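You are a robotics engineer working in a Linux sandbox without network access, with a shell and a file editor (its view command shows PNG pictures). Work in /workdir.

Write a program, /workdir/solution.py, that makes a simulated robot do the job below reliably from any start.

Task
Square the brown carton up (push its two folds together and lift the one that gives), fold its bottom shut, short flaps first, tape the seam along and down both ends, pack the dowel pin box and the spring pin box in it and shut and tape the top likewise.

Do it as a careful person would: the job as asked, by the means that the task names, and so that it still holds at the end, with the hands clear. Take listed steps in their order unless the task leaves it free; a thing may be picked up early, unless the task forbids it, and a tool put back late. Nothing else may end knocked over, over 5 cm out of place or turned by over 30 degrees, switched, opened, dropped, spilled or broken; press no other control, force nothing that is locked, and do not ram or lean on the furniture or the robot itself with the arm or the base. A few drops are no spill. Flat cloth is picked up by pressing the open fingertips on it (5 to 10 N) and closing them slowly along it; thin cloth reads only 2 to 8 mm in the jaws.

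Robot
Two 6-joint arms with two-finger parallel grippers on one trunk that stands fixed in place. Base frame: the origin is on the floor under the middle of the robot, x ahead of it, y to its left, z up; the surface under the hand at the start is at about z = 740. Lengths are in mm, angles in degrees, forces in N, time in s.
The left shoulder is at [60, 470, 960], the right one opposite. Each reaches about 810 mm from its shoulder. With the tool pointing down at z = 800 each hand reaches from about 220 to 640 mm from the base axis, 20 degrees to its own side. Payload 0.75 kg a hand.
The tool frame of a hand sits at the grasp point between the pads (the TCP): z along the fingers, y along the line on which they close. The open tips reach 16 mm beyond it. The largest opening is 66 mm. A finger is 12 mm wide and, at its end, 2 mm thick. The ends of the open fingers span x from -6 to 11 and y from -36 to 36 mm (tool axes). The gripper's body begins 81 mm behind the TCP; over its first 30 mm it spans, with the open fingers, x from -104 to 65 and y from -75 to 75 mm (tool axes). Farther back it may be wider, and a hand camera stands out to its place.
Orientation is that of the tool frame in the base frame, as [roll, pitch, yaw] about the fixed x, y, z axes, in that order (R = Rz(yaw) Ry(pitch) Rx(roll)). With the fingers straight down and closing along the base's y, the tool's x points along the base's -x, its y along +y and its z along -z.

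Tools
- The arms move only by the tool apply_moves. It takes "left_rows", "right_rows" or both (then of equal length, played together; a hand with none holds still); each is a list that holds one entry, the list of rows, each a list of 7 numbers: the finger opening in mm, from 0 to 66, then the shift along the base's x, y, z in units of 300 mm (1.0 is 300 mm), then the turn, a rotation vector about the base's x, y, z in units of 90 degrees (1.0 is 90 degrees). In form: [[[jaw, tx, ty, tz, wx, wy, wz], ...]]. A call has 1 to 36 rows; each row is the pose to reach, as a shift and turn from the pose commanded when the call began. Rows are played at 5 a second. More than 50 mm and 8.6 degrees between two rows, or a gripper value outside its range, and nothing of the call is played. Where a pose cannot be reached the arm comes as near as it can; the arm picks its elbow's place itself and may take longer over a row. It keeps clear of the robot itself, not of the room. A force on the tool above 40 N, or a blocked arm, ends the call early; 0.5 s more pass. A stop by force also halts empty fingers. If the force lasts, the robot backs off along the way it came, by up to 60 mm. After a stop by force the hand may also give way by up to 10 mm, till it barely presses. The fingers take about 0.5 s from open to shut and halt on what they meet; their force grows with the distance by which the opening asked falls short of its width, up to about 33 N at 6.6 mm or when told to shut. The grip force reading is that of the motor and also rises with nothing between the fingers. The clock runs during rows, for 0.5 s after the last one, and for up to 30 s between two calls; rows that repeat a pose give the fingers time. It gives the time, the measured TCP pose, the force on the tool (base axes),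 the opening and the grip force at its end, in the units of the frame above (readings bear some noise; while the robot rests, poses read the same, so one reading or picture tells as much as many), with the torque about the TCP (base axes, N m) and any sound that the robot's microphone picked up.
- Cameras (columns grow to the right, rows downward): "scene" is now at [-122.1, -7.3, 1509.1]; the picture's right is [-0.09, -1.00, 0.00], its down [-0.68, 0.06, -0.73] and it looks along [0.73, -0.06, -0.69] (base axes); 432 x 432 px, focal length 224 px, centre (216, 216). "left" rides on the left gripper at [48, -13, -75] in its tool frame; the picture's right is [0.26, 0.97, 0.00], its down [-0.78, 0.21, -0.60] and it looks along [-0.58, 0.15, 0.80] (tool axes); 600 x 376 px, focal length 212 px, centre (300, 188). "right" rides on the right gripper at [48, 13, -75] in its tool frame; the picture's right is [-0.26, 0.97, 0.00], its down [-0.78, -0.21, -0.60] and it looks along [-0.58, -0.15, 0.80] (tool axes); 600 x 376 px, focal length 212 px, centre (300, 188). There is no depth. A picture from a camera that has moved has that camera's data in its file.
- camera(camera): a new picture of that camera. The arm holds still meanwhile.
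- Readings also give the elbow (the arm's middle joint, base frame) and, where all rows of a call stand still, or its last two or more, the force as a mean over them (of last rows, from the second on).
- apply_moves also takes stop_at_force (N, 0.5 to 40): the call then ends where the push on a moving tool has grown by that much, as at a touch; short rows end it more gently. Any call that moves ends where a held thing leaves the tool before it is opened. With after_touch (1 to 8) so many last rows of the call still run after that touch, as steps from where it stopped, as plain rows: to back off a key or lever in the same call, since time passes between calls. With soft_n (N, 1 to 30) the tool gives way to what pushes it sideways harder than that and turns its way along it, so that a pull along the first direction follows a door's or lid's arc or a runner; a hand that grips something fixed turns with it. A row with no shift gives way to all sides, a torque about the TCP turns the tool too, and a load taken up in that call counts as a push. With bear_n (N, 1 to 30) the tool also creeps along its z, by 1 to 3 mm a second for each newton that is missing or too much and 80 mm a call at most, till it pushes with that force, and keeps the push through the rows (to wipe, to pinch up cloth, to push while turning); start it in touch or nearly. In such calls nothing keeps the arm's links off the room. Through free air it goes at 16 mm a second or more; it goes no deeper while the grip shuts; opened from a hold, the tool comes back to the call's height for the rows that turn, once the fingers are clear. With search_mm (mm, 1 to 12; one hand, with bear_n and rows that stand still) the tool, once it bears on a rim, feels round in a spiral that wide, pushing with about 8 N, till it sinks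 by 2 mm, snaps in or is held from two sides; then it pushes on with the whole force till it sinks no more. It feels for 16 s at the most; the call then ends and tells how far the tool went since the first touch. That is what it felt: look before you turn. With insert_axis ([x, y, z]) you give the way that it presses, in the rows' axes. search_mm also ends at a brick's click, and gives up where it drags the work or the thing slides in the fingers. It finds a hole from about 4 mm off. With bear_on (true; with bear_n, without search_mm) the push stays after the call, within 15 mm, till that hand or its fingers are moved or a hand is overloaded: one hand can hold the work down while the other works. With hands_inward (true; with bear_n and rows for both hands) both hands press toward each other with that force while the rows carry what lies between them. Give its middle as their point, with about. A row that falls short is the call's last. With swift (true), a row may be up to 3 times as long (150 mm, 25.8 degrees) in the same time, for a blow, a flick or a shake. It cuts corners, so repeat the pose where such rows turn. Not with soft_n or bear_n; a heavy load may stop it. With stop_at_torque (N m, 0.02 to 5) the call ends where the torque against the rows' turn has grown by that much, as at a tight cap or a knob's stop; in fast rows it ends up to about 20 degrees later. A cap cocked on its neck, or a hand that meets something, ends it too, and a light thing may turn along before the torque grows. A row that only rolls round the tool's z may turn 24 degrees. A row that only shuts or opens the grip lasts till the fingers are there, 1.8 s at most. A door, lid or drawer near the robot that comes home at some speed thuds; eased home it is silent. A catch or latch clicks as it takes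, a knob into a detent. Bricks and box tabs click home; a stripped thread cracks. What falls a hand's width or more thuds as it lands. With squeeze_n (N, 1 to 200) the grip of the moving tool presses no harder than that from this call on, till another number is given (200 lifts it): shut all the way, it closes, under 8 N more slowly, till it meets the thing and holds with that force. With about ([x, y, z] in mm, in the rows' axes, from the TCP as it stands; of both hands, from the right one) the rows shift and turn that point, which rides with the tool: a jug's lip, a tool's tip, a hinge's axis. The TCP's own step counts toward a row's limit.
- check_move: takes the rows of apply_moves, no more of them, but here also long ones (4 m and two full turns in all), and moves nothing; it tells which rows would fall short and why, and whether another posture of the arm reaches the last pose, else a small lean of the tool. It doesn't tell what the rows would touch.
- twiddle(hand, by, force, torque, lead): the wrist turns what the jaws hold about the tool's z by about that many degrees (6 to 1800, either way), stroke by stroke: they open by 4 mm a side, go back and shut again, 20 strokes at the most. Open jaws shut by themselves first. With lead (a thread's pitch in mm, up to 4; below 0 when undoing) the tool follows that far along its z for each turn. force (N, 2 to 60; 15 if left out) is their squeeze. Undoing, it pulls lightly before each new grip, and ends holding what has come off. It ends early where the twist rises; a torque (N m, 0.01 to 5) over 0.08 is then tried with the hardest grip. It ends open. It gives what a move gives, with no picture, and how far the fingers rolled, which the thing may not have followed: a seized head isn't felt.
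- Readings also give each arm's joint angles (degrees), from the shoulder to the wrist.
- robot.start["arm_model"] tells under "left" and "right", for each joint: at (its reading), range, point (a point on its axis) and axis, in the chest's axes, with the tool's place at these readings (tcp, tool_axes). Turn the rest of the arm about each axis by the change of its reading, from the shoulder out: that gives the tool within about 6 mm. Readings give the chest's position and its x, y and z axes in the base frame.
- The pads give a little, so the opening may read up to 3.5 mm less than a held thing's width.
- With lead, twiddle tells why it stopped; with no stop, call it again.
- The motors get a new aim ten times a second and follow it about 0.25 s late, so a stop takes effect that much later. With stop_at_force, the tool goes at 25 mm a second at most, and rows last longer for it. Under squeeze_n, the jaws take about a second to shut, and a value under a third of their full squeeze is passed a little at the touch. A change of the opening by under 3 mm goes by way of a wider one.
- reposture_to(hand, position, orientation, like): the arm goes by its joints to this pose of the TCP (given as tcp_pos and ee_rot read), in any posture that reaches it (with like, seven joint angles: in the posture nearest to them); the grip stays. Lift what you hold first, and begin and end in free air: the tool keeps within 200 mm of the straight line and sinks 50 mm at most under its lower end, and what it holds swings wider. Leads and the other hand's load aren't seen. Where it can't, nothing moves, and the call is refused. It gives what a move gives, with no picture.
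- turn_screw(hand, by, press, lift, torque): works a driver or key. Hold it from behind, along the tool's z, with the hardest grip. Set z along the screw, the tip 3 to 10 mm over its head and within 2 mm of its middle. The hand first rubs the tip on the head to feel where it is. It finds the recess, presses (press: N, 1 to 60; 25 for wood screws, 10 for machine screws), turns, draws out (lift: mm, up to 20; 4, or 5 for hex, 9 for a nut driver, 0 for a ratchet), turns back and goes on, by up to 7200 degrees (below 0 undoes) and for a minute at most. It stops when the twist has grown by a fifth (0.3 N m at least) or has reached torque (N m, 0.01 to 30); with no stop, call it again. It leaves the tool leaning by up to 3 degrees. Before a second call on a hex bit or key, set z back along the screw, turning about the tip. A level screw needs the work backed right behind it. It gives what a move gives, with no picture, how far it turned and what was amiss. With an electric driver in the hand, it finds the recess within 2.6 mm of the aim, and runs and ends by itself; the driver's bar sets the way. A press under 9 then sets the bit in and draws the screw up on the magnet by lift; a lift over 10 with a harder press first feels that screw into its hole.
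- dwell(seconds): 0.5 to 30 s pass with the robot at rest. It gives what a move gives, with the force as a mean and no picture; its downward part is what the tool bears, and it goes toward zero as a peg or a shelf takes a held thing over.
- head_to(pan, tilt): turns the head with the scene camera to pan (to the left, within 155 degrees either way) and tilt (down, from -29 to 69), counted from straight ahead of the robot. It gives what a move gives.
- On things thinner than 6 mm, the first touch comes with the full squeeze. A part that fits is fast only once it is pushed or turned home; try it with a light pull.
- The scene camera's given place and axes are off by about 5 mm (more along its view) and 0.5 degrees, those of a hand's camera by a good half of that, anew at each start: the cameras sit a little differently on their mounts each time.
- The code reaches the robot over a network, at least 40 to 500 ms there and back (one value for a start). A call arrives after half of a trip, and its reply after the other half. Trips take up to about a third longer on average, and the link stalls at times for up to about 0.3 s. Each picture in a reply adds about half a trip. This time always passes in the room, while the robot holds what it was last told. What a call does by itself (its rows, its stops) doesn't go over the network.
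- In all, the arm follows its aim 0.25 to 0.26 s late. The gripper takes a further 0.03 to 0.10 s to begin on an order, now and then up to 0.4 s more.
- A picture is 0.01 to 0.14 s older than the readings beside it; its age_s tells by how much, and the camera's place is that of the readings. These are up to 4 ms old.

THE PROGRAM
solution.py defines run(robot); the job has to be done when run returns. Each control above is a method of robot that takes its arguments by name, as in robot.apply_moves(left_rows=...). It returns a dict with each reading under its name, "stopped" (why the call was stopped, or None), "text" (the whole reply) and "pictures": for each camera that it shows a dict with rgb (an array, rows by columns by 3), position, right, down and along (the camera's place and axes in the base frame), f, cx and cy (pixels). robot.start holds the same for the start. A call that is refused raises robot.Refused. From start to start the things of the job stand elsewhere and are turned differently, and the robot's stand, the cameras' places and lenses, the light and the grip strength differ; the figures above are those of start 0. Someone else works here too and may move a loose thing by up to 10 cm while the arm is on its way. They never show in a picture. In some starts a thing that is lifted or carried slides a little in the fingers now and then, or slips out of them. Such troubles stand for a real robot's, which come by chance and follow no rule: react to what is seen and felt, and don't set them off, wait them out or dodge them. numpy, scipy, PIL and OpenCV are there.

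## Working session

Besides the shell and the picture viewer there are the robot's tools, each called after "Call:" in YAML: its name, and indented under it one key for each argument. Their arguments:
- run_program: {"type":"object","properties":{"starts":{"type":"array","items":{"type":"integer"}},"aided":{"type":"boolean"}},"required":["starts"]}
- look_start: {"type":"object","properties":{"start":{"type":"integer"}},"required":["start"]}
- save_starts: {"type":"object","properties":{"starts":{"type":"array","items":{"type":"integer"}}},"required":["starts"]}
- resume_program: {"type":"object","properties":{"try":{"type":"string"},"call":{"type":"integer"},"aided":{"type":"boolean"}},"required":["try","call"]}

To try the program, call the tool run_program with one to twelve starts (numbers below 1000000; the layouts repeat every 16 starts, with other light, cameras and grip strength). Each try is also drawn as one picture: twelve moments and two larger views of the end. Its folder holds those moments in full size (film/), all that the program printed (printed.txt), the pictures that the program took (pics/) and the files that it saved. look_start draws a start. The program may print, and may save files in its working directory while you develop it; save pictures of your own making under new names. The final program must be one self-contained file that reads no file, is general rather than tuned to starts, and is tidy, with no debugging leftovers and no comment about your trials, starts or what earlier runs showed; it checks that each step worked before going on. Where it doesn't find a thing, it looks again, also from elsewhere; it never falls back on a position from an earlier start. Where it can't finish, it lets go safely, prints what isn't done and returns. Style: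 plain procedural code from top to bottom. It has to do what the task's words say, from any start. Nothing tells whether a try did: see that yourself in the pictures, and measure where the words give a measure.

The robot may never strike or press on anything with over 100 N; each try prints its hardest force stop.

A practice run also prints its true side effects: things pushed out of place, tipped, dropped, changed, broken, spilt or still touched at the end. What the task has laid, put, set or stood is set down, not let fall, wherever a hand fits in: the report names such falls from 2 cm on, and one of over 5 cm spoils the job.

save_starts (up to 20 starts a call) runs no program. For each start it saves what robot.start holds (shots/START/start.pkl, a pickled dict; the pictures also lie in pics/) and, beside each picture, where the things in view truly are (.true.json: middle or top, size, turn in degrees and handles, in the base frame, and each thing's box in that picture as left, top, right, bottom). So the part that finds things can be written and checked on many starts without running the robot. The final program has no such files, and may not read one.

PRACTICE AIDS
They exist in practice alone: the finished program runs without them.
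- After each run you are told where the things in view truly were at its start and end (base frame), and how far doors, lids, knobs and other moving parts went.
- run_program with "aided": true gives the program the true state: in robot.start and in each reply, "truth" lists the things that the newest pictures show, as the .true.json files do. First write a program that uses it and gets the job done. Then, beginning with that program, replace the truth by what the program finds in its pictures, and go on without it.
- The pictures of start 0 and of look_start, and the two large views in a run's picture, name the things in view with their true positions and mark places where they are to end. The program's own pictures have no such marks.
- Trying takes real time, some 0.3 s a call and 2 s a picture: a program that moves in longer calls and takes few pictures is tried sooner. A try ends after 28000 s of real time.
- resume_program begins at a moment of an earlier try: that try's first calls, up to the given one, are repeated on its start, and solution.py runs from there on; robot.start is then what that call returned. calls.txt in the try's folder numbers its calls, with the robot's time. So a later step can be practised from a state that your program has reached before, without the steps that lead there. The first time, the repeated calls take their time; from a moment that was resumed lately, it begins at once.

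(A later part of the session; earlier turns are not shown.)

```bash
cd /workdir && ls && wc -l exp/*.py
```

```text
__pycache__
exp
pics
runs
shots
solution.py
start0
tools
view
  332 exp/core.py
   79 exp/dev.py
   19 exp/e1.py
   22 exp/e10.py
   15 exp/e11.py
    9 exp/e12.py
   11 exp/e13.py
   24 exp/e14.py
   26 exp/e15.py
   13 exp/e16.py
   11 exp/e17.py
    8 exp/e18.py
   29 exp/e19.py
   17 exp/e2.py
    6 exp/e20.py
   16 exp/e21.py
   13 exp/e22.py
    8 exp/e23.py
   14 exp/e24.py
   17 exp/e25.py
   33 exp/e26.py
   35 exp/e27.py
    6 exp/e28.py
   27 exp/e3.py
   30 exp/e4.py
   21 exp/e5.py
   14 exp/e6.py
   32 exp/e7.py
   18 exp/e8.py
   17 exp/e9.py
  506 exp/job.py
  226 exp/job_old.py
   67 exp/kin.py
   89 exp/lib0.py
   78 exp/lib1.py
   34 exp/m1.py
   36 exp/steps.py
 1958 total
```

```bash
cd /workdir && cat exp/core.py
```

```text
from itertools import product

import numpy as np
import cv2
from scipy.optimize import least_squares
from scipy.spatial.transform import Rotation

X, Y, Z = np.eye(3)
HANDS = ("left", "right")
SIDE = {"left": 1, "right": -1}
SHOULDER = {h: np.array([60.0, 470 * SIDE[h], 960]) for h in HANDS}
LIMITS = np.array([[-172, 172], [-102, 68], [18, 175], [-172, 172], [-103, 124], [-172, 172]], float)
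TOOL = np.array([[0, 0, 1], [0, 1, 0], [-1, 0, 0]], float)
SAG = np.array([0, 2.85, 1.05, 4.5, 1.3, 0])
FRICTION = np.array([0.15, 0.25, 0.36, 0.2, 0.27, 0.26])
FRICTION_LOAD = np.array([0, 1.6, 0.47, 0.6, 0, 0])
GIVE = np.array([0.26, 0.19, 0.2, 0.65, 0.54, 4])
LOAD_BEND = np.array([0, 0, 0, 17.5, 16, 0])

state = {}
arms = {h: {"load": (0, np.zeros(3)), "trim": np.zeros(3), "push": np.zeros(3)} for h in HANDS}


class Trouble(Exception):
    """A step could not be done."""


def vec(*v):
    return np.array(v, float)


def unit(v):
    return np.asarray(v, float) / np.linalg.norm(v)


def turn(axis, degrees):
    return Rotation.from_rotvec(unit(axis) * np.radians(degrees)).as_matrix()


def rotvec(R):
    return Rotation.from_matrix(R).as_rotvec()


def matrix(w):
    return Rotation.from_rotvec(w).as_matrix()


def angle(R):
    return np.degrees(np.linalg.norm(rotvec(R)))


def sin(d):
    return np.sin(np.radians(d))


def cos(d):
    return np.cos(np.radians(d))


def heading(d):
    return vec(cos(d), sin(d), 0)


def bearing(v):
    return np.degrees(np.arctan2(v[1], v[0]))


def wrap(d, period=360):
    return (d + period / 2) % period - period / 2


def frame(z, y):
    z = unit(z)
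    y = unit(y - z * (y @ z))
    return np.column_stack([np.cross(y, z), y, z])


def rx(d):
    return np.array([[1, 0, 0], [0, cos(d), -sin(d)], [0, sin(d), cos(d)]])


def ry(d):
    return np.array([[cos(d), 0, sin(d)], [0, 1, 0], [-sin(d), 0, cos(d)]])


def rz(d):
    return np.array([[cos(d), -sin(d), 0], [sin(d), cos(d), 0], [0, 0, 1]])


# ---------------------------------------------------------------- arms

def links(hand, q):
    """TCP, tool axes, and each joint's axis and a point on it."""
    s = SIDE[hand]
    shoulder = SHOULDER[hand]
    upper = rz(-s * q[0]) @ ry(q[1])
    elbow = shoulder + upper @ [60, 0, 300]
    fore = upper @ ry(q[2] - 90)
    wrist = elbow + 300 * fore[:, 0]
    rolled = fore @ rx(-s * q[3])
    end = rolled @ ry(q[4]) @ rx(-s * q[5])
    axes = np.array([-s * Z, upper[:, 1], upper[:, 1], -s * fore[:, 0], rolled[:, 1], -s * end[:, 0]])
    return wrist + 200 * end[:, 0], end @ TOOL, axes, np.array([shoulder, shoulder, elbow, wrist, wrist, wrist])


def solve(hand, p, R, near=None, flip=False):
    """Joint angles for a pose, in the posture nearest to near; None if it is too far away."""
    s = SIDE[hand]
    w = p - 200 * R[:, 2] - SHOULDER[hand]
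    d, a = np.linalg.norm(w), np.hypot(60, 300)
    c1, c2 = (a * a + d * d - 9e4) / (2 * a * d), (a * a + 9e4 - d * d) / (600 * a)
    if max(abs(c1), abs(c2)) > 1:
        return None
    offset = np.degrees(np.arctan2(60, 300))
    q1 = np.degrees(np.arctan2(np.hypot(w[0], w[1]), w[2]) - np.arccos(c1)) - offset
    q2 = 180 - np.degrees(np.arccos(c2)) + offset
    M = (rz(bearing(w)) @ ry(q1 + q2 - 90)).T @ R @ TOOL.T
    q = vec(-s * bearing(w), q1, q2, -s * np.degrees(np.arctan2(M[1, 0], -M[2, 0])),
            np.degrees(np.arccos(np.clip(M[0, 0], -1, 1))), -s * np.degrees(np.arctan2(M[0, 1], M[0, 2])))
    both = [q, wrap(q * [1, 1, 1, 1, -1, 1] + [0, 0, 0, 180, 0, 180])]
    if near is None:
        return both[int(flip)]
    return min((near + wrap(c - near) for c in both), key=lambda c: np.abs(c - near).sum())


def slack(q):
    return -99 if q is None else np.minimum(q - LIMITS[:, 0], LIMITS[:, 1] - q).min()


def room(hand, poses, flip=False):
    """The least distance (degrees) from a joint's end or a straight wrist along a chain of poses."""
    q, least = None, 99
    for pose in poses:
        q = solve(hand, pose[0], pose[1], q, flip)
        least = min(least, slack(q))
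        if q is None:
            break
        least = min(least, (-q[4] if flip else q[4]) - 5)
    return least


def call(name, **args):
    reply = getattr(state["robot"], name)(**args)
    if "left_tcp_pos" in reply:
        state["reading"] = reply
    return reply


def reading(hand, name):
    return np.array(state["reading"][hand + "_" + name], float)


def pose_of(hand):
    return reading(hand, "tcp_pos"), Rotation.from_euler("xyz", reading(hand, "ee_rot"), degrees=True).as_matrix()


def levers(hand, q, point, force=-Z):
    """The torque (N m) that a force at a point of the tool has about each joint."""
    p, R, axes, points = links(hand, q)
    return np.einsum("ij,ij->i", np.cross(p + R @ point - points, force), axes) / 1000


def joints(hand):
    """The measured joint angles, with the bend that the hand's load adds beyond the motors."""
    q = solve(hand, *pose_of(hand), reading(hand, "joint angles")[[0, 1, 3, 4, 5, 6]])
    mass, point = arms[hand]["load"]
    return q + mass * LOAD_BEND * levers(hand, q, point)


def felt(hand):
    return links(hand, joints(hand))[:2]


def goal_of(hand):
    return links(hand, arms[hand]["q"])[:2]


def lag(hand):
    return goal_of(hand)[0] - felt(hand)[0]


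def adopt(hand):
    """Take the measured pose as both goal and command, as the robot does after a stop."""
    arms[hand].update(q=joints(hand), sent=pose_of(hand), way=np.zeros(6), bias=np.zeros(6), trim=np.zeros(3),
                      push=np.zeros(3))


def command(hand):
    """The pose to ask for so that the soft joints come to rest at the goal."""
    arm = arms[hand]
    mass, point = arm["load"]
    own, load = levers(hand, arm["q"], -100 * Z), mass * levers(hand, arm["q"], point)
    droop = SAG * own + (9.81 * GIVE + LOAD_BEND) * load - GIVE * levers(hand, arm["q"], 16 * Z, arm["push"])
    q = arm["q"] + arm["bias"] - droop + (FRICTION + FRICTION_LOAD * np.abs(own + 0.5 * load)) * arm["way"]
    p, R = links(hand, np.clip(q, LIMITS[:, 0] - 2, LIMITS[:, 1] + 1))[:2]
    return p + arm["trim"], R


def between(a, b, t):
    return a[0] + (b[0] - a[0]) * t, matrix(rotvec(b[1] @ a[1].T) * t) @ a[1]


def steps(a, b, step, turn_step):
    return max(1, int(np.ceil(max(np.linalg.norm(b[0] - a[0]) / step, angle(b[1] @ a[1].T) / turn_step) - 1e-6)))


def play(plan, hold=0, pushes=None, **options):
    """Play equally long lists of joint goals; False if the robot stopped early."""
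    rows = {h: [arms[h]["sent"]] for h in plan}
    count = len(next(iter(plan.values())))
    for k in range(count):
        aims = {}
        for h in plan:
            arm = arms[h]
            if pushes and h in pushes:
                arm["push"] = arm["push"] + (pushes[h] - arm["push"]) / (count - k)
            arm["way"] = np.clip(arm["way"] + (plan[h][k] - arm["q"]) / 0.15, -1, 1)
            arm["q"] = plan[h][k]
            aims[h] = command(h)
        n = max(steps(rows[h][-1], aims[h], 49, 8.4) for h in plan)
        for h in plan:
            last = rows[h][-1]
            rows[h] += [between(last, aims[h], (i + 1) / n) for i in range(n)]
    rows = {h: r[1:] + r[-1:] * hold for h, r in rows.items()}
    for first in range(0, len(next(iter(rows.values()))), 36):
        args = {}
        for h, r in rows.items():
            p0, R0 = arms[h]["sent"]
            part = r[first:first + 36]
            args[h + "_rows"] = [[[float(arms[h]["jaw"]), *((p - p0) / 300).tolist(),
                                   *(rotvec(R @ R0.T) / (np.pi / 2)).tolist()] for p, R in part]]
            arms[h]["sent"] = part[-1]
        reply = call("apply_moves", **args, **options)
        if reply["stopped"] or "out of reach" in reply["text"]:
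            for h in plan:
                adopt(h)
            state["stop"] = reply["stopped"] or "out of reach"
            return False
    return True


def move(left=None, right=None, step=30, turn_step=6, hold=0, **options):
    """Straight moves through poses (position, axes); None keeps what the hand has."""
    routes = {h: r if isinstance(r, list) else [r] for h, r in zip(HANDS, (left, right)) if r is not None}
    plan = {h: [arms[h]["q"]] for h in routes}
    now = {h: goal_of(h) for h in routes}
    for k in range(max(map(len, routes.values()))):
        then = {}
        for h, r in routes.items():
            pose = (*r[min(k, len(r) - 1)], None, None)
            then[h] = tuple(now[h][i] if pose[i] is None else pose[i] for i in range(2))
        n = max(steps(now[h], then[h], step, turn_step) for h in routes)
        for h in routes:
            for i in range(n):
                q = solve(h, *between(now[h], then[h], (i + 1) / n), plan[h][-1])
                if slack(q) < 0:
                    raise Trouble(f"the {h} hand cannot reach {then[h][0].round()}")
                plan[h].append(q)
        now = then
    return play({h: p[1:] for h, p in plan.items()}, hold, **options)


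def shift(left=None, right=None, **options):
    return move(*[None if d is None else (goal_of(h)[0] + d,) for h, d in zip(HANDS, (left, right))], **options)


def posture(hand, pose, flip=False):
    q = solve(hand, *pose, flip=flip)
    if slack(q) < 0:
        raise Trouble(f"the {hand} hand cannot reach {pose[0].round()}")
    return q


def sweep(ends):
    """Go to joint angles through free air: the TCP along a line where it can, the wrist by its joints."""
    lines = {h: (goal_of(h)[0], links(h, q)[0]) for h, q in ends.items()}
    n = 1 + int(max(max(np.abs(q - arms[h]["q"]).max() / 7, np.linalg.norm(lines[h][1] - lines[h][0]) / 35)
                    for h, q in ends.items()))
    plan = {h: [] for h in ends}
    for h, (p0, p1) in lines.items():
        for t in np.arange(1, n + 1) / n:
            mixed = arms[h]["q"] + (ends[h] - arms[h]["q"]) * t
            for _ in range(3):
                tcp, _, axes, points = links(h, mixed)
                J = np.radians(np.cross(axes[:3], tcp - points[:3]).T)
                mixed[:3] += np.linalg.solve(J.T @ J + 0.3 * np.eye(3), J.T @ (p0 + (p1 - p0) * t - tcp))
                mixed = np.clip(mixed, LIMITS[:, 0], LIMITS[:, 1])
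            plan[h].append(mixed)
    return play(plan)


def swing(left=None, right=None, flip=False):
    return sweep({h: posture(h, pose, flip) for h, pose in zip(HANDS, (left, right)) if pose is not None})


def repose(hand, q):
    """Let the robot go to joint angles by its own way; this also sets its command anew."""
    arms[hand].update(way=np.clip((q - arms[hand]["q"]) / 0.15, -1, 1), q=q, bias=np.zeros(6), trim=np.zeros(3),
                      push=np.zeros(3))
    p, R = arms[hand]["sent"] = command(hand)
    call("reposture_to", hand=hand, position=p.tolist(), like=np.insert(q, 2, 0).tolist(),
         orientation=Rotation.from_matrix(R).as_euler("xyz", degrees=True).tolist())


def settle(*hands, tolerance=2, tries=2):
    """Take out what is left between goal and reading, in free air."""
    for _ in range(tries):
        off = [h for h in hands if np.linalg.norm(lag(h)) > tolerance]
        if not off:
            return
        for h in off:
            arm = arms[h]
            error = arm["q"] - joints(h)
            matters = np.abs(error) > [0.12, 0.12, 0.15, 0.3, 0.3, 0.5]
            arm["bias"] = arm["bias"] + 0.7 * error * matters
            arm["way"] = np.where(matters, np.sign(error), arm["way"])
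        play({h: [arms[h]["q"]] for h in off})


def jaws(left=None, right=None, wait=3, **options):
    hands = [h for h, j in zip(HANDS, (left, right)) if j is not None]
    for h, j in zip(HANDS, (left, right)):
        if j is not None:
            arms[h]["jaw"] = j
    return play({h: [arms[h]["q"]] for h in hands}, wait, **options)



def press(left=None, right=None, rows=5, hold=0):
    """Let the hands push with these forces (N) where they stand, raising them row by row."""
    ends = {h: f for h, f in zip(HANDS, (left, right)) if f is not None}
    return play({h: [arms[h]["q"]] * rows for h in ends}, hold, ends)
```

```bash
cd /workdir && cat exp/job.py
```

```text
# ---------------------------------------------------------------- hands

PARK = vec(20, 0, 88)
TABLE = 740
HALF_LONG, HALF_WIDE, HALF_HIGH, FLAP = 101.75, 71.75, 50.5, 71
SHORT_HINGE, TOP = 46.5, 52.3
HEIGHTS = {-1: TABLE + HALF_HIGH + FLAP, 0: TABLE + 73.5, 1: TABLE + 55}
FLAT_TOP, BOX_TOP = TABLE + 10, TABLE + 34


def stance(x, y, course, up):
    """The carton's pose on the table: open top down (-1), lying with the top ahead (0) or top up (1)."""
    a = heading(course)
    c = up * Z if up else np.cross(a, Z)
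    return vec(x, y, HEIGHTS[up]), np.column_stack([a, np.cross(c, a), c])


def fingertips(point, along, closing):
    R = frame(along, closing)
    return point - 16 * R[:, 2], R


def tip_of(hand):
    p, R = felt(hand)
    return p + 16 * R[:, 2]


def raised(pose, height):
    return pose[0] + height * Z, pose[1]


def reachable(hand, pose, flip=False, need=8, most=60):
    """The pose, leaning about the fingertips toward the shoulder as far as the arm's reach asks."""
    across, tip = np.cross(Z, SHOULDER[hand] - pose[0]), pose[0] + 16 * pose[1][:, 2]
    options = [turn(across, lean) @ pose[1] for lean in range(0, most + 1, 2)]
    return max(((tip - 16 * R[:, 2], R) for R in options), key=lambda o: min(slack(solve(hand, *o, flip=flip)), need))


def hover(hand, pose, flip=False, height=1010):
    return reachable(hand, raised(pose, max(height - pose[0][2], 0)), flip)


def parked(q):
    return np.r_[PARK, q[3:]]


def park(*hands):
    """Lift the hands and take them out of the way and out of the picture."""
    hands = hands or HANDS
    move(**{h: hover(h, goal_of(h), arms[h]["q"][4] < 0) for h in hands})
    sweep({h: parked(arms[h]["q"]) for h in hands})


def come_over(poses, flip=False, height=1010):
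    """From where they are parked, bring the hands over these poses."""
    ends = {h: posture(h, hover(h, pose, flip, height), flip) for h, pose in poses.items()}
    for h, q in ends.items():
        repose(h, parked(q))
    sweep(ends)


def touch_down(*hands):
    """Go on lowering the hands till they meet something; the heights at which their tips then read."""
    free = list(hands)
    for _ in range(8):
        before = {h: tip_of(h)[2] for h in free}
        shift(**{h: -3.5 * Z for h in free})
        free = [h for h in free if before[h] - tip_of(h)[2] > 1.4 or lag(h)[2] > -3]
        if not free:
            return {h: tip_of(h)[2] for h in hands}
    raise Trouble("the fingers found nothing to touch")


# ---------------------------------------------------------------- squaring up

def slide_flat(start, end):
    """Press open fingers on the flat carton and slide it toward a place, as far as one hand reaches."""
    best = (1,)
    for hand, offset, roll in product(HANDS, (0, -50, 50), (90, 270)):
        route = []
        for t in np.linspace(0, 1, 11):
            p, R = between(start, end, t)
            pose = fingertips(p + R @ vec(0, offset, 0), -Z, R @ heading(roll))
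            if room(hand, [raised(pose, 60), *route, pose]) < 6:
                break
            route.append(pose)
        if len(route) - abs(offset) / 100 > best[0]:
            best = len(route) - abs(offset) / 100, hand, route
    if len(best) == 1:
        raise Trouble("the flat carton is out of reach")
    _, hand, route = best
    jaws(**{hand: 66}, wait=0)
    come_over({hand: route[0]})
    move(**{hand: raised(route[0], 20)})
    move(**{hand: route[0]}, step=6)
    press(**{hand: -7 * Z})
    move(**{hand: route[1:]}, step=10, turn_step=3)
    st(f'slid {len(route)}',[hand]) #d
    press(**{hand: 0 * Z}, rows=2)
    shift(**{hand: 40 * Z}, step=10)
    park(hand)


def square_up(flat):
    """Push the two folds together, lift the right one, and fold the tube past square so that it stays square."""
    u, v = flat[1][:, 0], flat[1][:, 1]
    fold = vec(*flat[0][:2], 0) + 170 * v
    level = {h: TABLE for h in HANDS}

    def poke(hand, across, height, lean):
        along = -Z * cos(lean) - SIDE[hand] * v * sin(lean)
        return fingertips(fold + across * v + (level[hand] + height) * Z, along, np.cross(u, along))

    def left(opened, gap=0):
        t = np.clip((opened - 35) / 40, 0, 1)
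        return poke("left", gap + 1 + 3 * t, 14 * t, 37 + 15 * t)

    def right(opened, gap=0):
        lean = np.interp(opened, [40, 80, 135], [37, 45, 28])
        return poke("right", -201 - gap - 140 * cos(opened), np.interp(opened, [20, 80], [140, 145]) * sin(opened), lean)

    def thrust(opened):
        diagonal = unit(v * (200 + 140 * cos(opened)) - Z * 140 * sin(opened))
        return np.interp(opened, [15, 40, 100], [20, 10, 7]) * diagonal - 5 * Z * (opened > 105)

    def open_to(*angles):
        for opened in angles:
            force = thrust(opened)
            move(left(opened), right(opened), step=6, turn_step=3, pushes={"left": -(force @ v) * v, "right": force})

    jaws(0, 0, wait=0)
    wide = {"left": left(0, 16), "right": right(0, 16)}
    come_over(wide)
    move(**{h: [raised(p, 30), raised(p, 5)] for h, p in wide.items()}, step=20)
    level.update(touch_down(*HANDS))
    move(left(0, 16), right(2, 16))
    settle(*HANDS)
    move(left(0), right(2), step=4)
    press(-20 * v, 20 * v)
    st(f'push {I(level.values())}') #d
    span = np.linalg.norm(tip_of("left") - tip_of("right"))
    open_to(9, 16, 25, 35)
    print('   span',round(span),round(np.linalg.norm(tip_of("left") - tip_of("right"))),wall()) #d
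    open_to(47, 60, 75, 90, 105)
    st(f'arc wall {wall()}') #d
    press(right=thrust(106), rows=2)
    move([raised(left(105, 16), 40), raised(left(105, 65), 70)], step=12, pushes={"left": 0 * Z})
    for opened in (115, 123, 129, 133, 137, 141):
        if not move(right=right(opened), step=6, pushes={"right": thrust(opened)}) or (opened > 125 and lag("right") @ v > 3):
            break
    st(f'arc {opened} wall {wall()} h {tip_of("right")[2]-level["right"]:.0f}',['right']) #d
    call("dwell", seconds=4)
    for opened in (125, 110, 95):
        move(right=right(opened), step=8, pushes={"right": thrust(opened) * (opened - 95) / 40})
    move(right=raised(right(90, 25), 25), step=10)
    park()


# ---------------------------------------------------------------- turning the carton

def clamp(hand, pose, line, tilt, spot, squeeze):
    """Open fingertips on an end wall, closing along a line and at a spot given in the carton's axes."""
    p, R = pose
    out, closing = SIDE[hand] * R[:, 0], R @ line
    up = np.cross(out, closing)
    up *= np.sign(up[2])
    along = -out * cos(tilt) - up * sin(tilt)
    side = np.sign(np.cross(along, closing)[2])
    return fingertips(p + R @ spot + out * (103.5 - squeeze), along, side * closing)


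def carry(start, end, lift, line, tilt, spot, squeeze, flip=False):
    """Take the carton between both hands from one pose to another."""
    parts = steps(start, end, 40, 9)
    path = [start, raised(start, lift)]
    path += [raised(between(start, end, t), lift * (1 + 0.7 * sin(180 * t))) for t in np.arange(1, parts + 1) / parts]
    path += [raised(end, min(lift, 10)), raised(end, 1)]

    def both(pose, depth):
        return {h: clamp(h, pose, line, tilt, spot, depth) for h in HANDS}

    print('   room', [round(room(h, [both(p, 0)[h] for p in path], flip)) for h in HANDS]) #d
    jaws(66, 66, wait=0)
    come_over(both(start, -25), flip)
    move(**both(start, -25))
    settle(*HANDS)
    for k, pose in enumerate(path):
        move(**both(pose, squeeze), step=12 if 0 < k < len(path) - 1 else 6, turn_step=4)
        if k in (0,len(path)//2,len(path)-1): st('carry'); cs() #d
        a = pose[1][:, 0]
        lags = {h: lag(h) for h in HANDS}
        preload = np.mean([-SIDE[h] * (lags[h] + arms[h]["trim"]) @ a for h in HANDS])
        gap = (lags["left"] - lags["right"]) @ a / 2
        for h in HANDS:
            arms[h]["trim"] = arms[h]["trim"] + 0.6 * (lags[h] + SIDE[h] * (preload - squeeze - gap) * a)
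    move(**both(end, 0), step=4)
    for h in HANDS:
        arms[h]["trim"] = np.zeros(3)
    move(**both(end, -25), step=5)
    park()


def slew(start, end, squeeze=7):
    carry(start, end, 6, Y, 62, start[1].T @ (25 * Z), squeeze)


def tip_over(start, end):
    """A quarter turn about the long axis, gripped high so that the hands stay above the things around."""
    lying, standing = sorted((start[1], end[1]), key=lambda R: abs(R[2, 2]))
    up_lying, up_standing = lying.T @ Z, standing.T @ Z
    upright = up_standing[2] > 0
    top = up_lying * cos(55 if upright else 45) + up_standing * sin(55 if upright else 45)
    carry(start, end, 36, np.cross(X, top), 38, 22 * up_lying + 18 * upright * up_standing, 11, flip=True)


# ---------------------------------------------------------------- flaps

def fold_short_flaps(pose):
    """Push both short flaps in, then pinch each against its wall so that it springs back to about level."""
    a = pose[1][:, 0]

    def place(hand, radius, fold, lean, opening=66):
        out = SIDE[hand] * a
        tip = pose[0] + out * (HALF_LONG - radius * sin(fold)) + Z * (SHORT_HINGE + radius * cos(fold)) + 8 * np.cross(a, Z)
        p, R = fingertips(tip, -Z * cos(lean) - out * sin(lean), a)
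        return p + SIDE[hand] * R[:, 1] * opening / 2, R

    def both(*way):
        return {h: [place(h, *w) for w in way] for h in HANDS}

    jaws(66, 66, wait=0)
    come_over({h: place(h, 62, -24, 32) for h in HANDS}, height=pose[0][2] + 160)
    move(**both((62, -24, 32)), step=15)
    settle(*HANDS)
    move(**both((58, -8, 32), (52, 5, 32), (47, 20, 30), (42, 45, 25), (38, 70, 20), (36, 90, 15), (36, 115, 12), (38, 130, 10)), step=5)
    st('short'); cs() #d
    for opening, fold in ((45, 132), (32, 138), (24, 147), (18, 156), (12, 164), (9, 167)):
        for h in HANDS:
            arms[h]["jaw"] = opening
        move(**both((27 / -cos(fold), fold, 8, opening)), step=5, hold=2)
    jaws(9, 9, wait=4)
    call("dwell", seconds=3)
    st('pinch'); cs() #d
    jaws(24, 24, wait=2)
    for h in HANDS:
        arms[h]["jaw"] = 66
    move(**both((38, 130, 10)), step=8)
    move(**both((30, 90, 10), (90, 10, 20)), step=12)
    park()


def long_flap_pose(hand, pose, radius, fold, lean):
    """Shut fingertips on a long flap that is folded inward by so many degrees."""
    a = pose[1][:, 0]
    out = SIDE[hand] * np.cross(Z, a)
    along = -Z - out * np.tan(np.radians(lean)) - 0.7 * SIDE[hand] * a
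    tip = pose[0] + out * (HALF_WIDE - radius * sin(fold)) + Z * (HALF_HIGH + radius * cos(fold))
    return fingertips(tip, along, np.cross(along, -out))


def fold_long_flaps(pose):
    def both(*way):
        return {h: [long_flap_pose(h, pose, *w) for w in way] for h in HANDS}

    jaws(0, 0, wait=0)
    come_over({h: r[0] for h, r in both((62, -24, 25)).items()}, height=pose[0][2] + 160)
    move(**both((62, -24, 25)), step=15)
    settle(*HANDS)
    move(**both((58, -8, 25), (54, 5, 25), (51, 20, 25), (49, 32, 24)), step=5)
    st('long'); cs() #d
    move(**both((47, 45, 22), (45, 70, 20), (44, 90, 20), (44, 100, 20)), step=5)
    call("dwell", seconds=2)
    st('long'); cs() #d
    move(**both((50, 60, 20), (110, 10, 20)), step=12)
    park()


def spread_long_flaps(pose):
    """Bend the long top flaps outward, the near one far, so that a hand fits into the carton."""
    def both(*way):
        return {"left": [long_flap_pose("left", pose, *w) for w in way],
                "right": [long_flap_pose("right", pose, r, max(fold, -45), 5) for r, fold, _ in way]}

    jaws(0, 0, wait=0)
    come_over({h: r[0] for h, r in both((62, 25, 5)).items()})
    move(**both((62, 25, 5)))
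    settle(*HANDS)
    move(**both((56, 5, 5), (54, -10, 5), (52, -20, 5), (50, -32, 5), (50, -45, 3), (50, -58, 3), (50, -70, 0), (50, -85, 0),
                (50, -100, 0), (50, -112, 0)), step=6)
    call("dwell", seconds=3)
    move(**both((50, -85, 0), (50, -60, 3), (52, -30, 3), (55, -5, 5), (90, 5, 5)), step=8)
    park()


def raise_long_flaps(pose):
    """Bring the spread long flaps back upright, coming from under their edges."""
    def both(*way):
        return {"left": [long_flap_pose("left", pose, *w) for w in way],
                "right": [long_flap_pose("right", pose, min(r, 62), max(fold, -42), min(lean, 35)) for r, fold, lean in way]}

    jaws(0, 0, wait=0)
    come_over({h: r[0] for h, r in both((88, -85, 45)).items()})
    move(**both((88, -85, 45)))
    settle(*HANDS)
    for w in ((66, -88, 45), (60, -75, 45), (58, -60, 45), (58, -42, 40), (58, -24, 30)):
        move(**both(w), step=6)
        st(str(w)); cs() #d


# ---------------------------------------------------------------- tape

GUN_LOAD = 0.5, vec(55, -5, 55)
GUN_HANG = frame(vec(sin(46), 0, -cos(46)), -Y)
ROLLER = vec(130, 19, 135)


def gun_pose(carton, along, height, pitch, aside=0, roller=ROLLER):
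    """The left hand's pose that has the roller at a place of the seam's frame, the handle leading and raised by pitch."""
    t = carton[1][:, 0]
    left = np.cross(Z, t)
    R = np.column_stack([-cos(pitch) * t - sin(pitch) * Z, cos(pitch) * Z - sin(pitch) * t, left]) @ GUN_HANG
    return carton[0] + along * t + aside * left + (TOP + height) * Z - R @ roller, R


def bar_pose(carton, aside, height, along=60, lean=58):
    """The right hand's shut fingers laid across the seam."""
    t = carton[1][:, 0]
    left = np.cross(Z, t)
    d = left * sin(lean) - Z * cos(lean)
    return fingertips(carton[0] + along * t + aside * left + (TOP + height) * Z, d, np.cross(t, d))


def brace_pose(carton, along, height, aside=0):
    """The right hand's open fingers against the near end wall, on both sides of the tape."""
    t = carton[1][:, 0]
    left = np.cross(Z, t)
    return fingertips(carton[0] + along * t + aside * left + (TOP + height) * Z, t * sin(25) - Z * cos(25), left)


def taping_place(up, gun):
    """Where both hands reach the whole seam best, with room beside the carton to take up the tape gun."""
    def worth(pose):
        left = [gun_pose(pose, *w) for w in ((-120, 105, 60, 60), (-145, 50, 65), (-135, -55, 90), (-90, 24, 80), (0, -8, 60),
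                                             (128, -8, 36), (128, 0, 8), (100, -45, 8), (110, -45, 75), (150, 20, 65))]
        right = room("right", [bar_pose(pose, 35, 80), bar_pose(pose, 15, -6)]), room("right", [brace_pose(pose, -125, -25)])
        return min(room("left", left), *right)

    y = min(-35, gun[0][1] - 212)
    best = max((stance(x, y, course, up) for x in (325, 338, 350) for course in range(28, 47, 3)), key=worth)
    print('   taping place',I(best[0]),round(bearing(best[1][:,0])),round(worth(best))) #d
    return best


def handle_pose(gun, tilt=0):
    return gun[0] + gun[1] @ vec(50, 0, -7), gun[1] @ frame(vec(sin(tilt), 0, -cos(tilt)), -Y)


def take_gun(gun):
    grip = handle_pose(gun)
    jaws(52, wait=0)
    come_over({"left": grip})
    move([raised(grip, 80), raised(grip, 40)])
    settle("left")
    move(grip, step=10)
    jaws(0, wait=5)
    st('gun',['left']) #d
    arms["left"]["load"] = GUN_LOAD
    move(raised(grip, 120), step=10, hold=3)
    move(reachable("left", raised(grip, 330)), step=15, hold=3)
    repose("left", arms["left"]["q"])


def put_gun(gun):
    down = raised(handle_pose(gun, 20), 4)
    swing(reachable("left", raised(handle_pose(gun, 25), 280)))
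    move(raised(handle_pose(gun, 25), 90), step=15)
    settle("left")
    move(down, step=6)
    arms["left"]["load"] = 0, np.zeros(3)
    jaws(wait=1, left=0)
    jaws(50)
    move(raised(handle_pose(gun), 120))
    park("left")


def tape_seam(carton):
    """Lay one strip up the near end, along the seam and down the far end, and cut it."""
    t = carton[1][:, 0]
    axes = np.array([t, np.cross(Z, t), Z])
    trim = vec(0, -4, 0)

    def roll(*way, step=6, turn_step=2):
        move([gun_pose(carton, s + trim[0], z + trim[2], pitch, trim[1] + sum(aside)) for s, z, pitch, *aside in way],
             step=step, turn_step=turn_step)
        gs(carton,str(way[-1])) #d

    def behind():
        """How far the roller stays behind its goal, along the seam, aside and upward."""
        (p, R), (p_felt, R_felt) = goal_of("left"), felt("left")
        return axes @ (p + R @ ROLLER - p_felt - R_felt @ ROLLER)

    def lean_on(wanted, *place):
        """Move the goal along the seam till the roller bears on an end wall with the wanted give."""
        for _ in range(4):
            roll(place)
            if abs(wanted - behind()[0]) < 3:
                return
            trim[0] += np.clip(wanted - behind()[0], -10, 10)

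    roll((0, 110, 60, 200), (-120, 105, 60, 60), step=25, turn_step=5)
    settle("left")
    gs(carton,'wait'); pic('scene','wait') #d
    jaws(right=0, wait=0)
    come_over({"right": bar_pose(carton, 35, 80)}, height=0)
    settle("right")
    move(right=[bar_pose(carton, *w) for w in ((35, 50), (30, 30), (22, 15), (15, 0), (15, -6))], step=6)
    st('bar',['right']); cs() #d
    roll((-145, 50, 65), (-145, 0, 80), (-138, -55, 90), step=15, turn_step=4)
    lean_on(23, -90, -55, 90)
    trim[0] -= 5
    roll((-85, -35, 88), (-85, -15, 85))
    roll((-88, 5, 82), (-90, 24, 80))
    roll((-82, 18, 78), (-76, -8, 75))
    roll((-45, -8, 70), (-10, -8, 62))
    move(right=[bar_pose(carton, 15, 25, 70), bar_pose(carton, -60, 60, 70), bar_pose(carton, -150, 80, 40, 45)])
    cs() #d
    roll((20, -8, 55), (60, -8, 48))
    arms["right"]["jaw"] = 66
    swing(right=brace_pose(carton, -135, 60, -130))
    move(right=[brace_pose(carton, -135, 60), brace_pose(carton, -125, -25)])
    settle("right")
    move(right=brace_pose(carton, -107, -25), step=6)
    st('brace',['right']); cs() #d
    roll((90, -8, 44), (105, -8, 41))
    on_top = behind()[2]
    for s in range(111, 150, 6):
        roll((s, -8, 38))
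        if behind()[2] > on_top + 8:
            break
    trim[0] += s - 126
    roll((124, 0, 8), turn_step=3)
    lean_on(-11, 106, -3, 8)
    roll((106, -15, 8))
    lean_on(-13, 104, -28, 8)
    roll((104, -42, 8))
    roll((110, -45, 12), (114, -45, 55), (112, -45, 78), step=5, turn_step=3)
    roll((140, -40, 75), (160, 20, 65), (100, 110, 60, 200), step=20, turn_step=5)
    move(right=[brace_pose(carton, -125, -20), brace_pose(carton, -140, 80)])
    park("right")


# ---------------------------------------------------------------- packing

def rake(hand, start, end):
    """Press the fingertips on a box's top and draw it from one place to another."""
    point = start + 8 * unit(start - end)
    tangent = np.cross(Z, point - SHOULDER[hand])
    down = raised(reachable(hand, fingertips(point + 25 * Z, -Z, tangent), need=6), -25)
    jaws(**{hand: 18}, wait=0)
    come_over({hand: down})
    move(**{hand: [raised(down, 40), raised(down, 5)]}, step=20)
    move(**{hand: raised(down, -2)}, step=6)
    press(**{hand: -9 * Z})
    move(**{hand: (down[0] - 2 * Z + (end - start) * 1.1,)}, step=10)
    st('raked',[hand]) #d
    press(**{hand: 0 * Z}, rows=2)
    shift(**{hand: 40 * Z + lag(hand) * [-1, -1, 0]}, step=10)
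    park(hand)


def box_grip(hand, top, back):
    """Fingers straight down astride a box, the hand's bulky side toward back."""
    return reachable(hand, fingertips(top + 4 * back - 15 * Z, -Z, np.cross(Z, back)), need=5, most=12)


def pack(hand, box, carton, slot):
    top, e = box[0], box[1][:, 0]
    grip = box_grip(hand, top, e * np.sign(e @ (top - carton[0])))
    jaws(**{hand: 66}, wait=0)
    come_over({hand: grip}, height=980)
    move(**{hand: [raised(grip, 70), raised(grip, 35)]})
    settle(hand)
    pic(hand,'pre') #d
    move(**{hand: grip}, step=8)
    jaws(**{hand: 0}, wait=4)
    st('shut',[hand]); tr('dowel pin box','spring pin box') #d
    arms[hand]["load"] = 0.2, 16 * Z
    move(**{hand: [raised(grip, 60), hover(hand, grip, height=990)]}, step=15)
    a = carton[1][:, 0]

    def over(offset, height):
        return raised(box_grip(hand, vec(*carton[0][:2], BOX_TOP + 10) + slot * offset * a, np.cross(Z, a)), height)

    swing(**{hand: hover(hand, over(30, 0), height=990)})
    move(**{hand: reachable(hand, over(30, 125), need=5)}, step=15)
    settle(hand)
    st('enter',[hand]); tr('dowel pin box','spring pin box'); cs(); pic(hand,'enter') #d
    for w in ((30, 70), (30, 35), (30, 12), (26, 5), (26, -2)):
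        move(**{hand: over(*w)}, step=8)
        st(str(w),[hand]); tr('dowel pin box','spring pin box'); cs() #d
    arms[hand]["load"] = 0, np.zeros(3)
    jaws(**{hand: 51}, wait=3)
    move(**{hand: reachable(hand, over(26, 125), need=5)}, step=12)
    park(hand)
    tr('dowel pin box','spring pin box'); cs() #d
```

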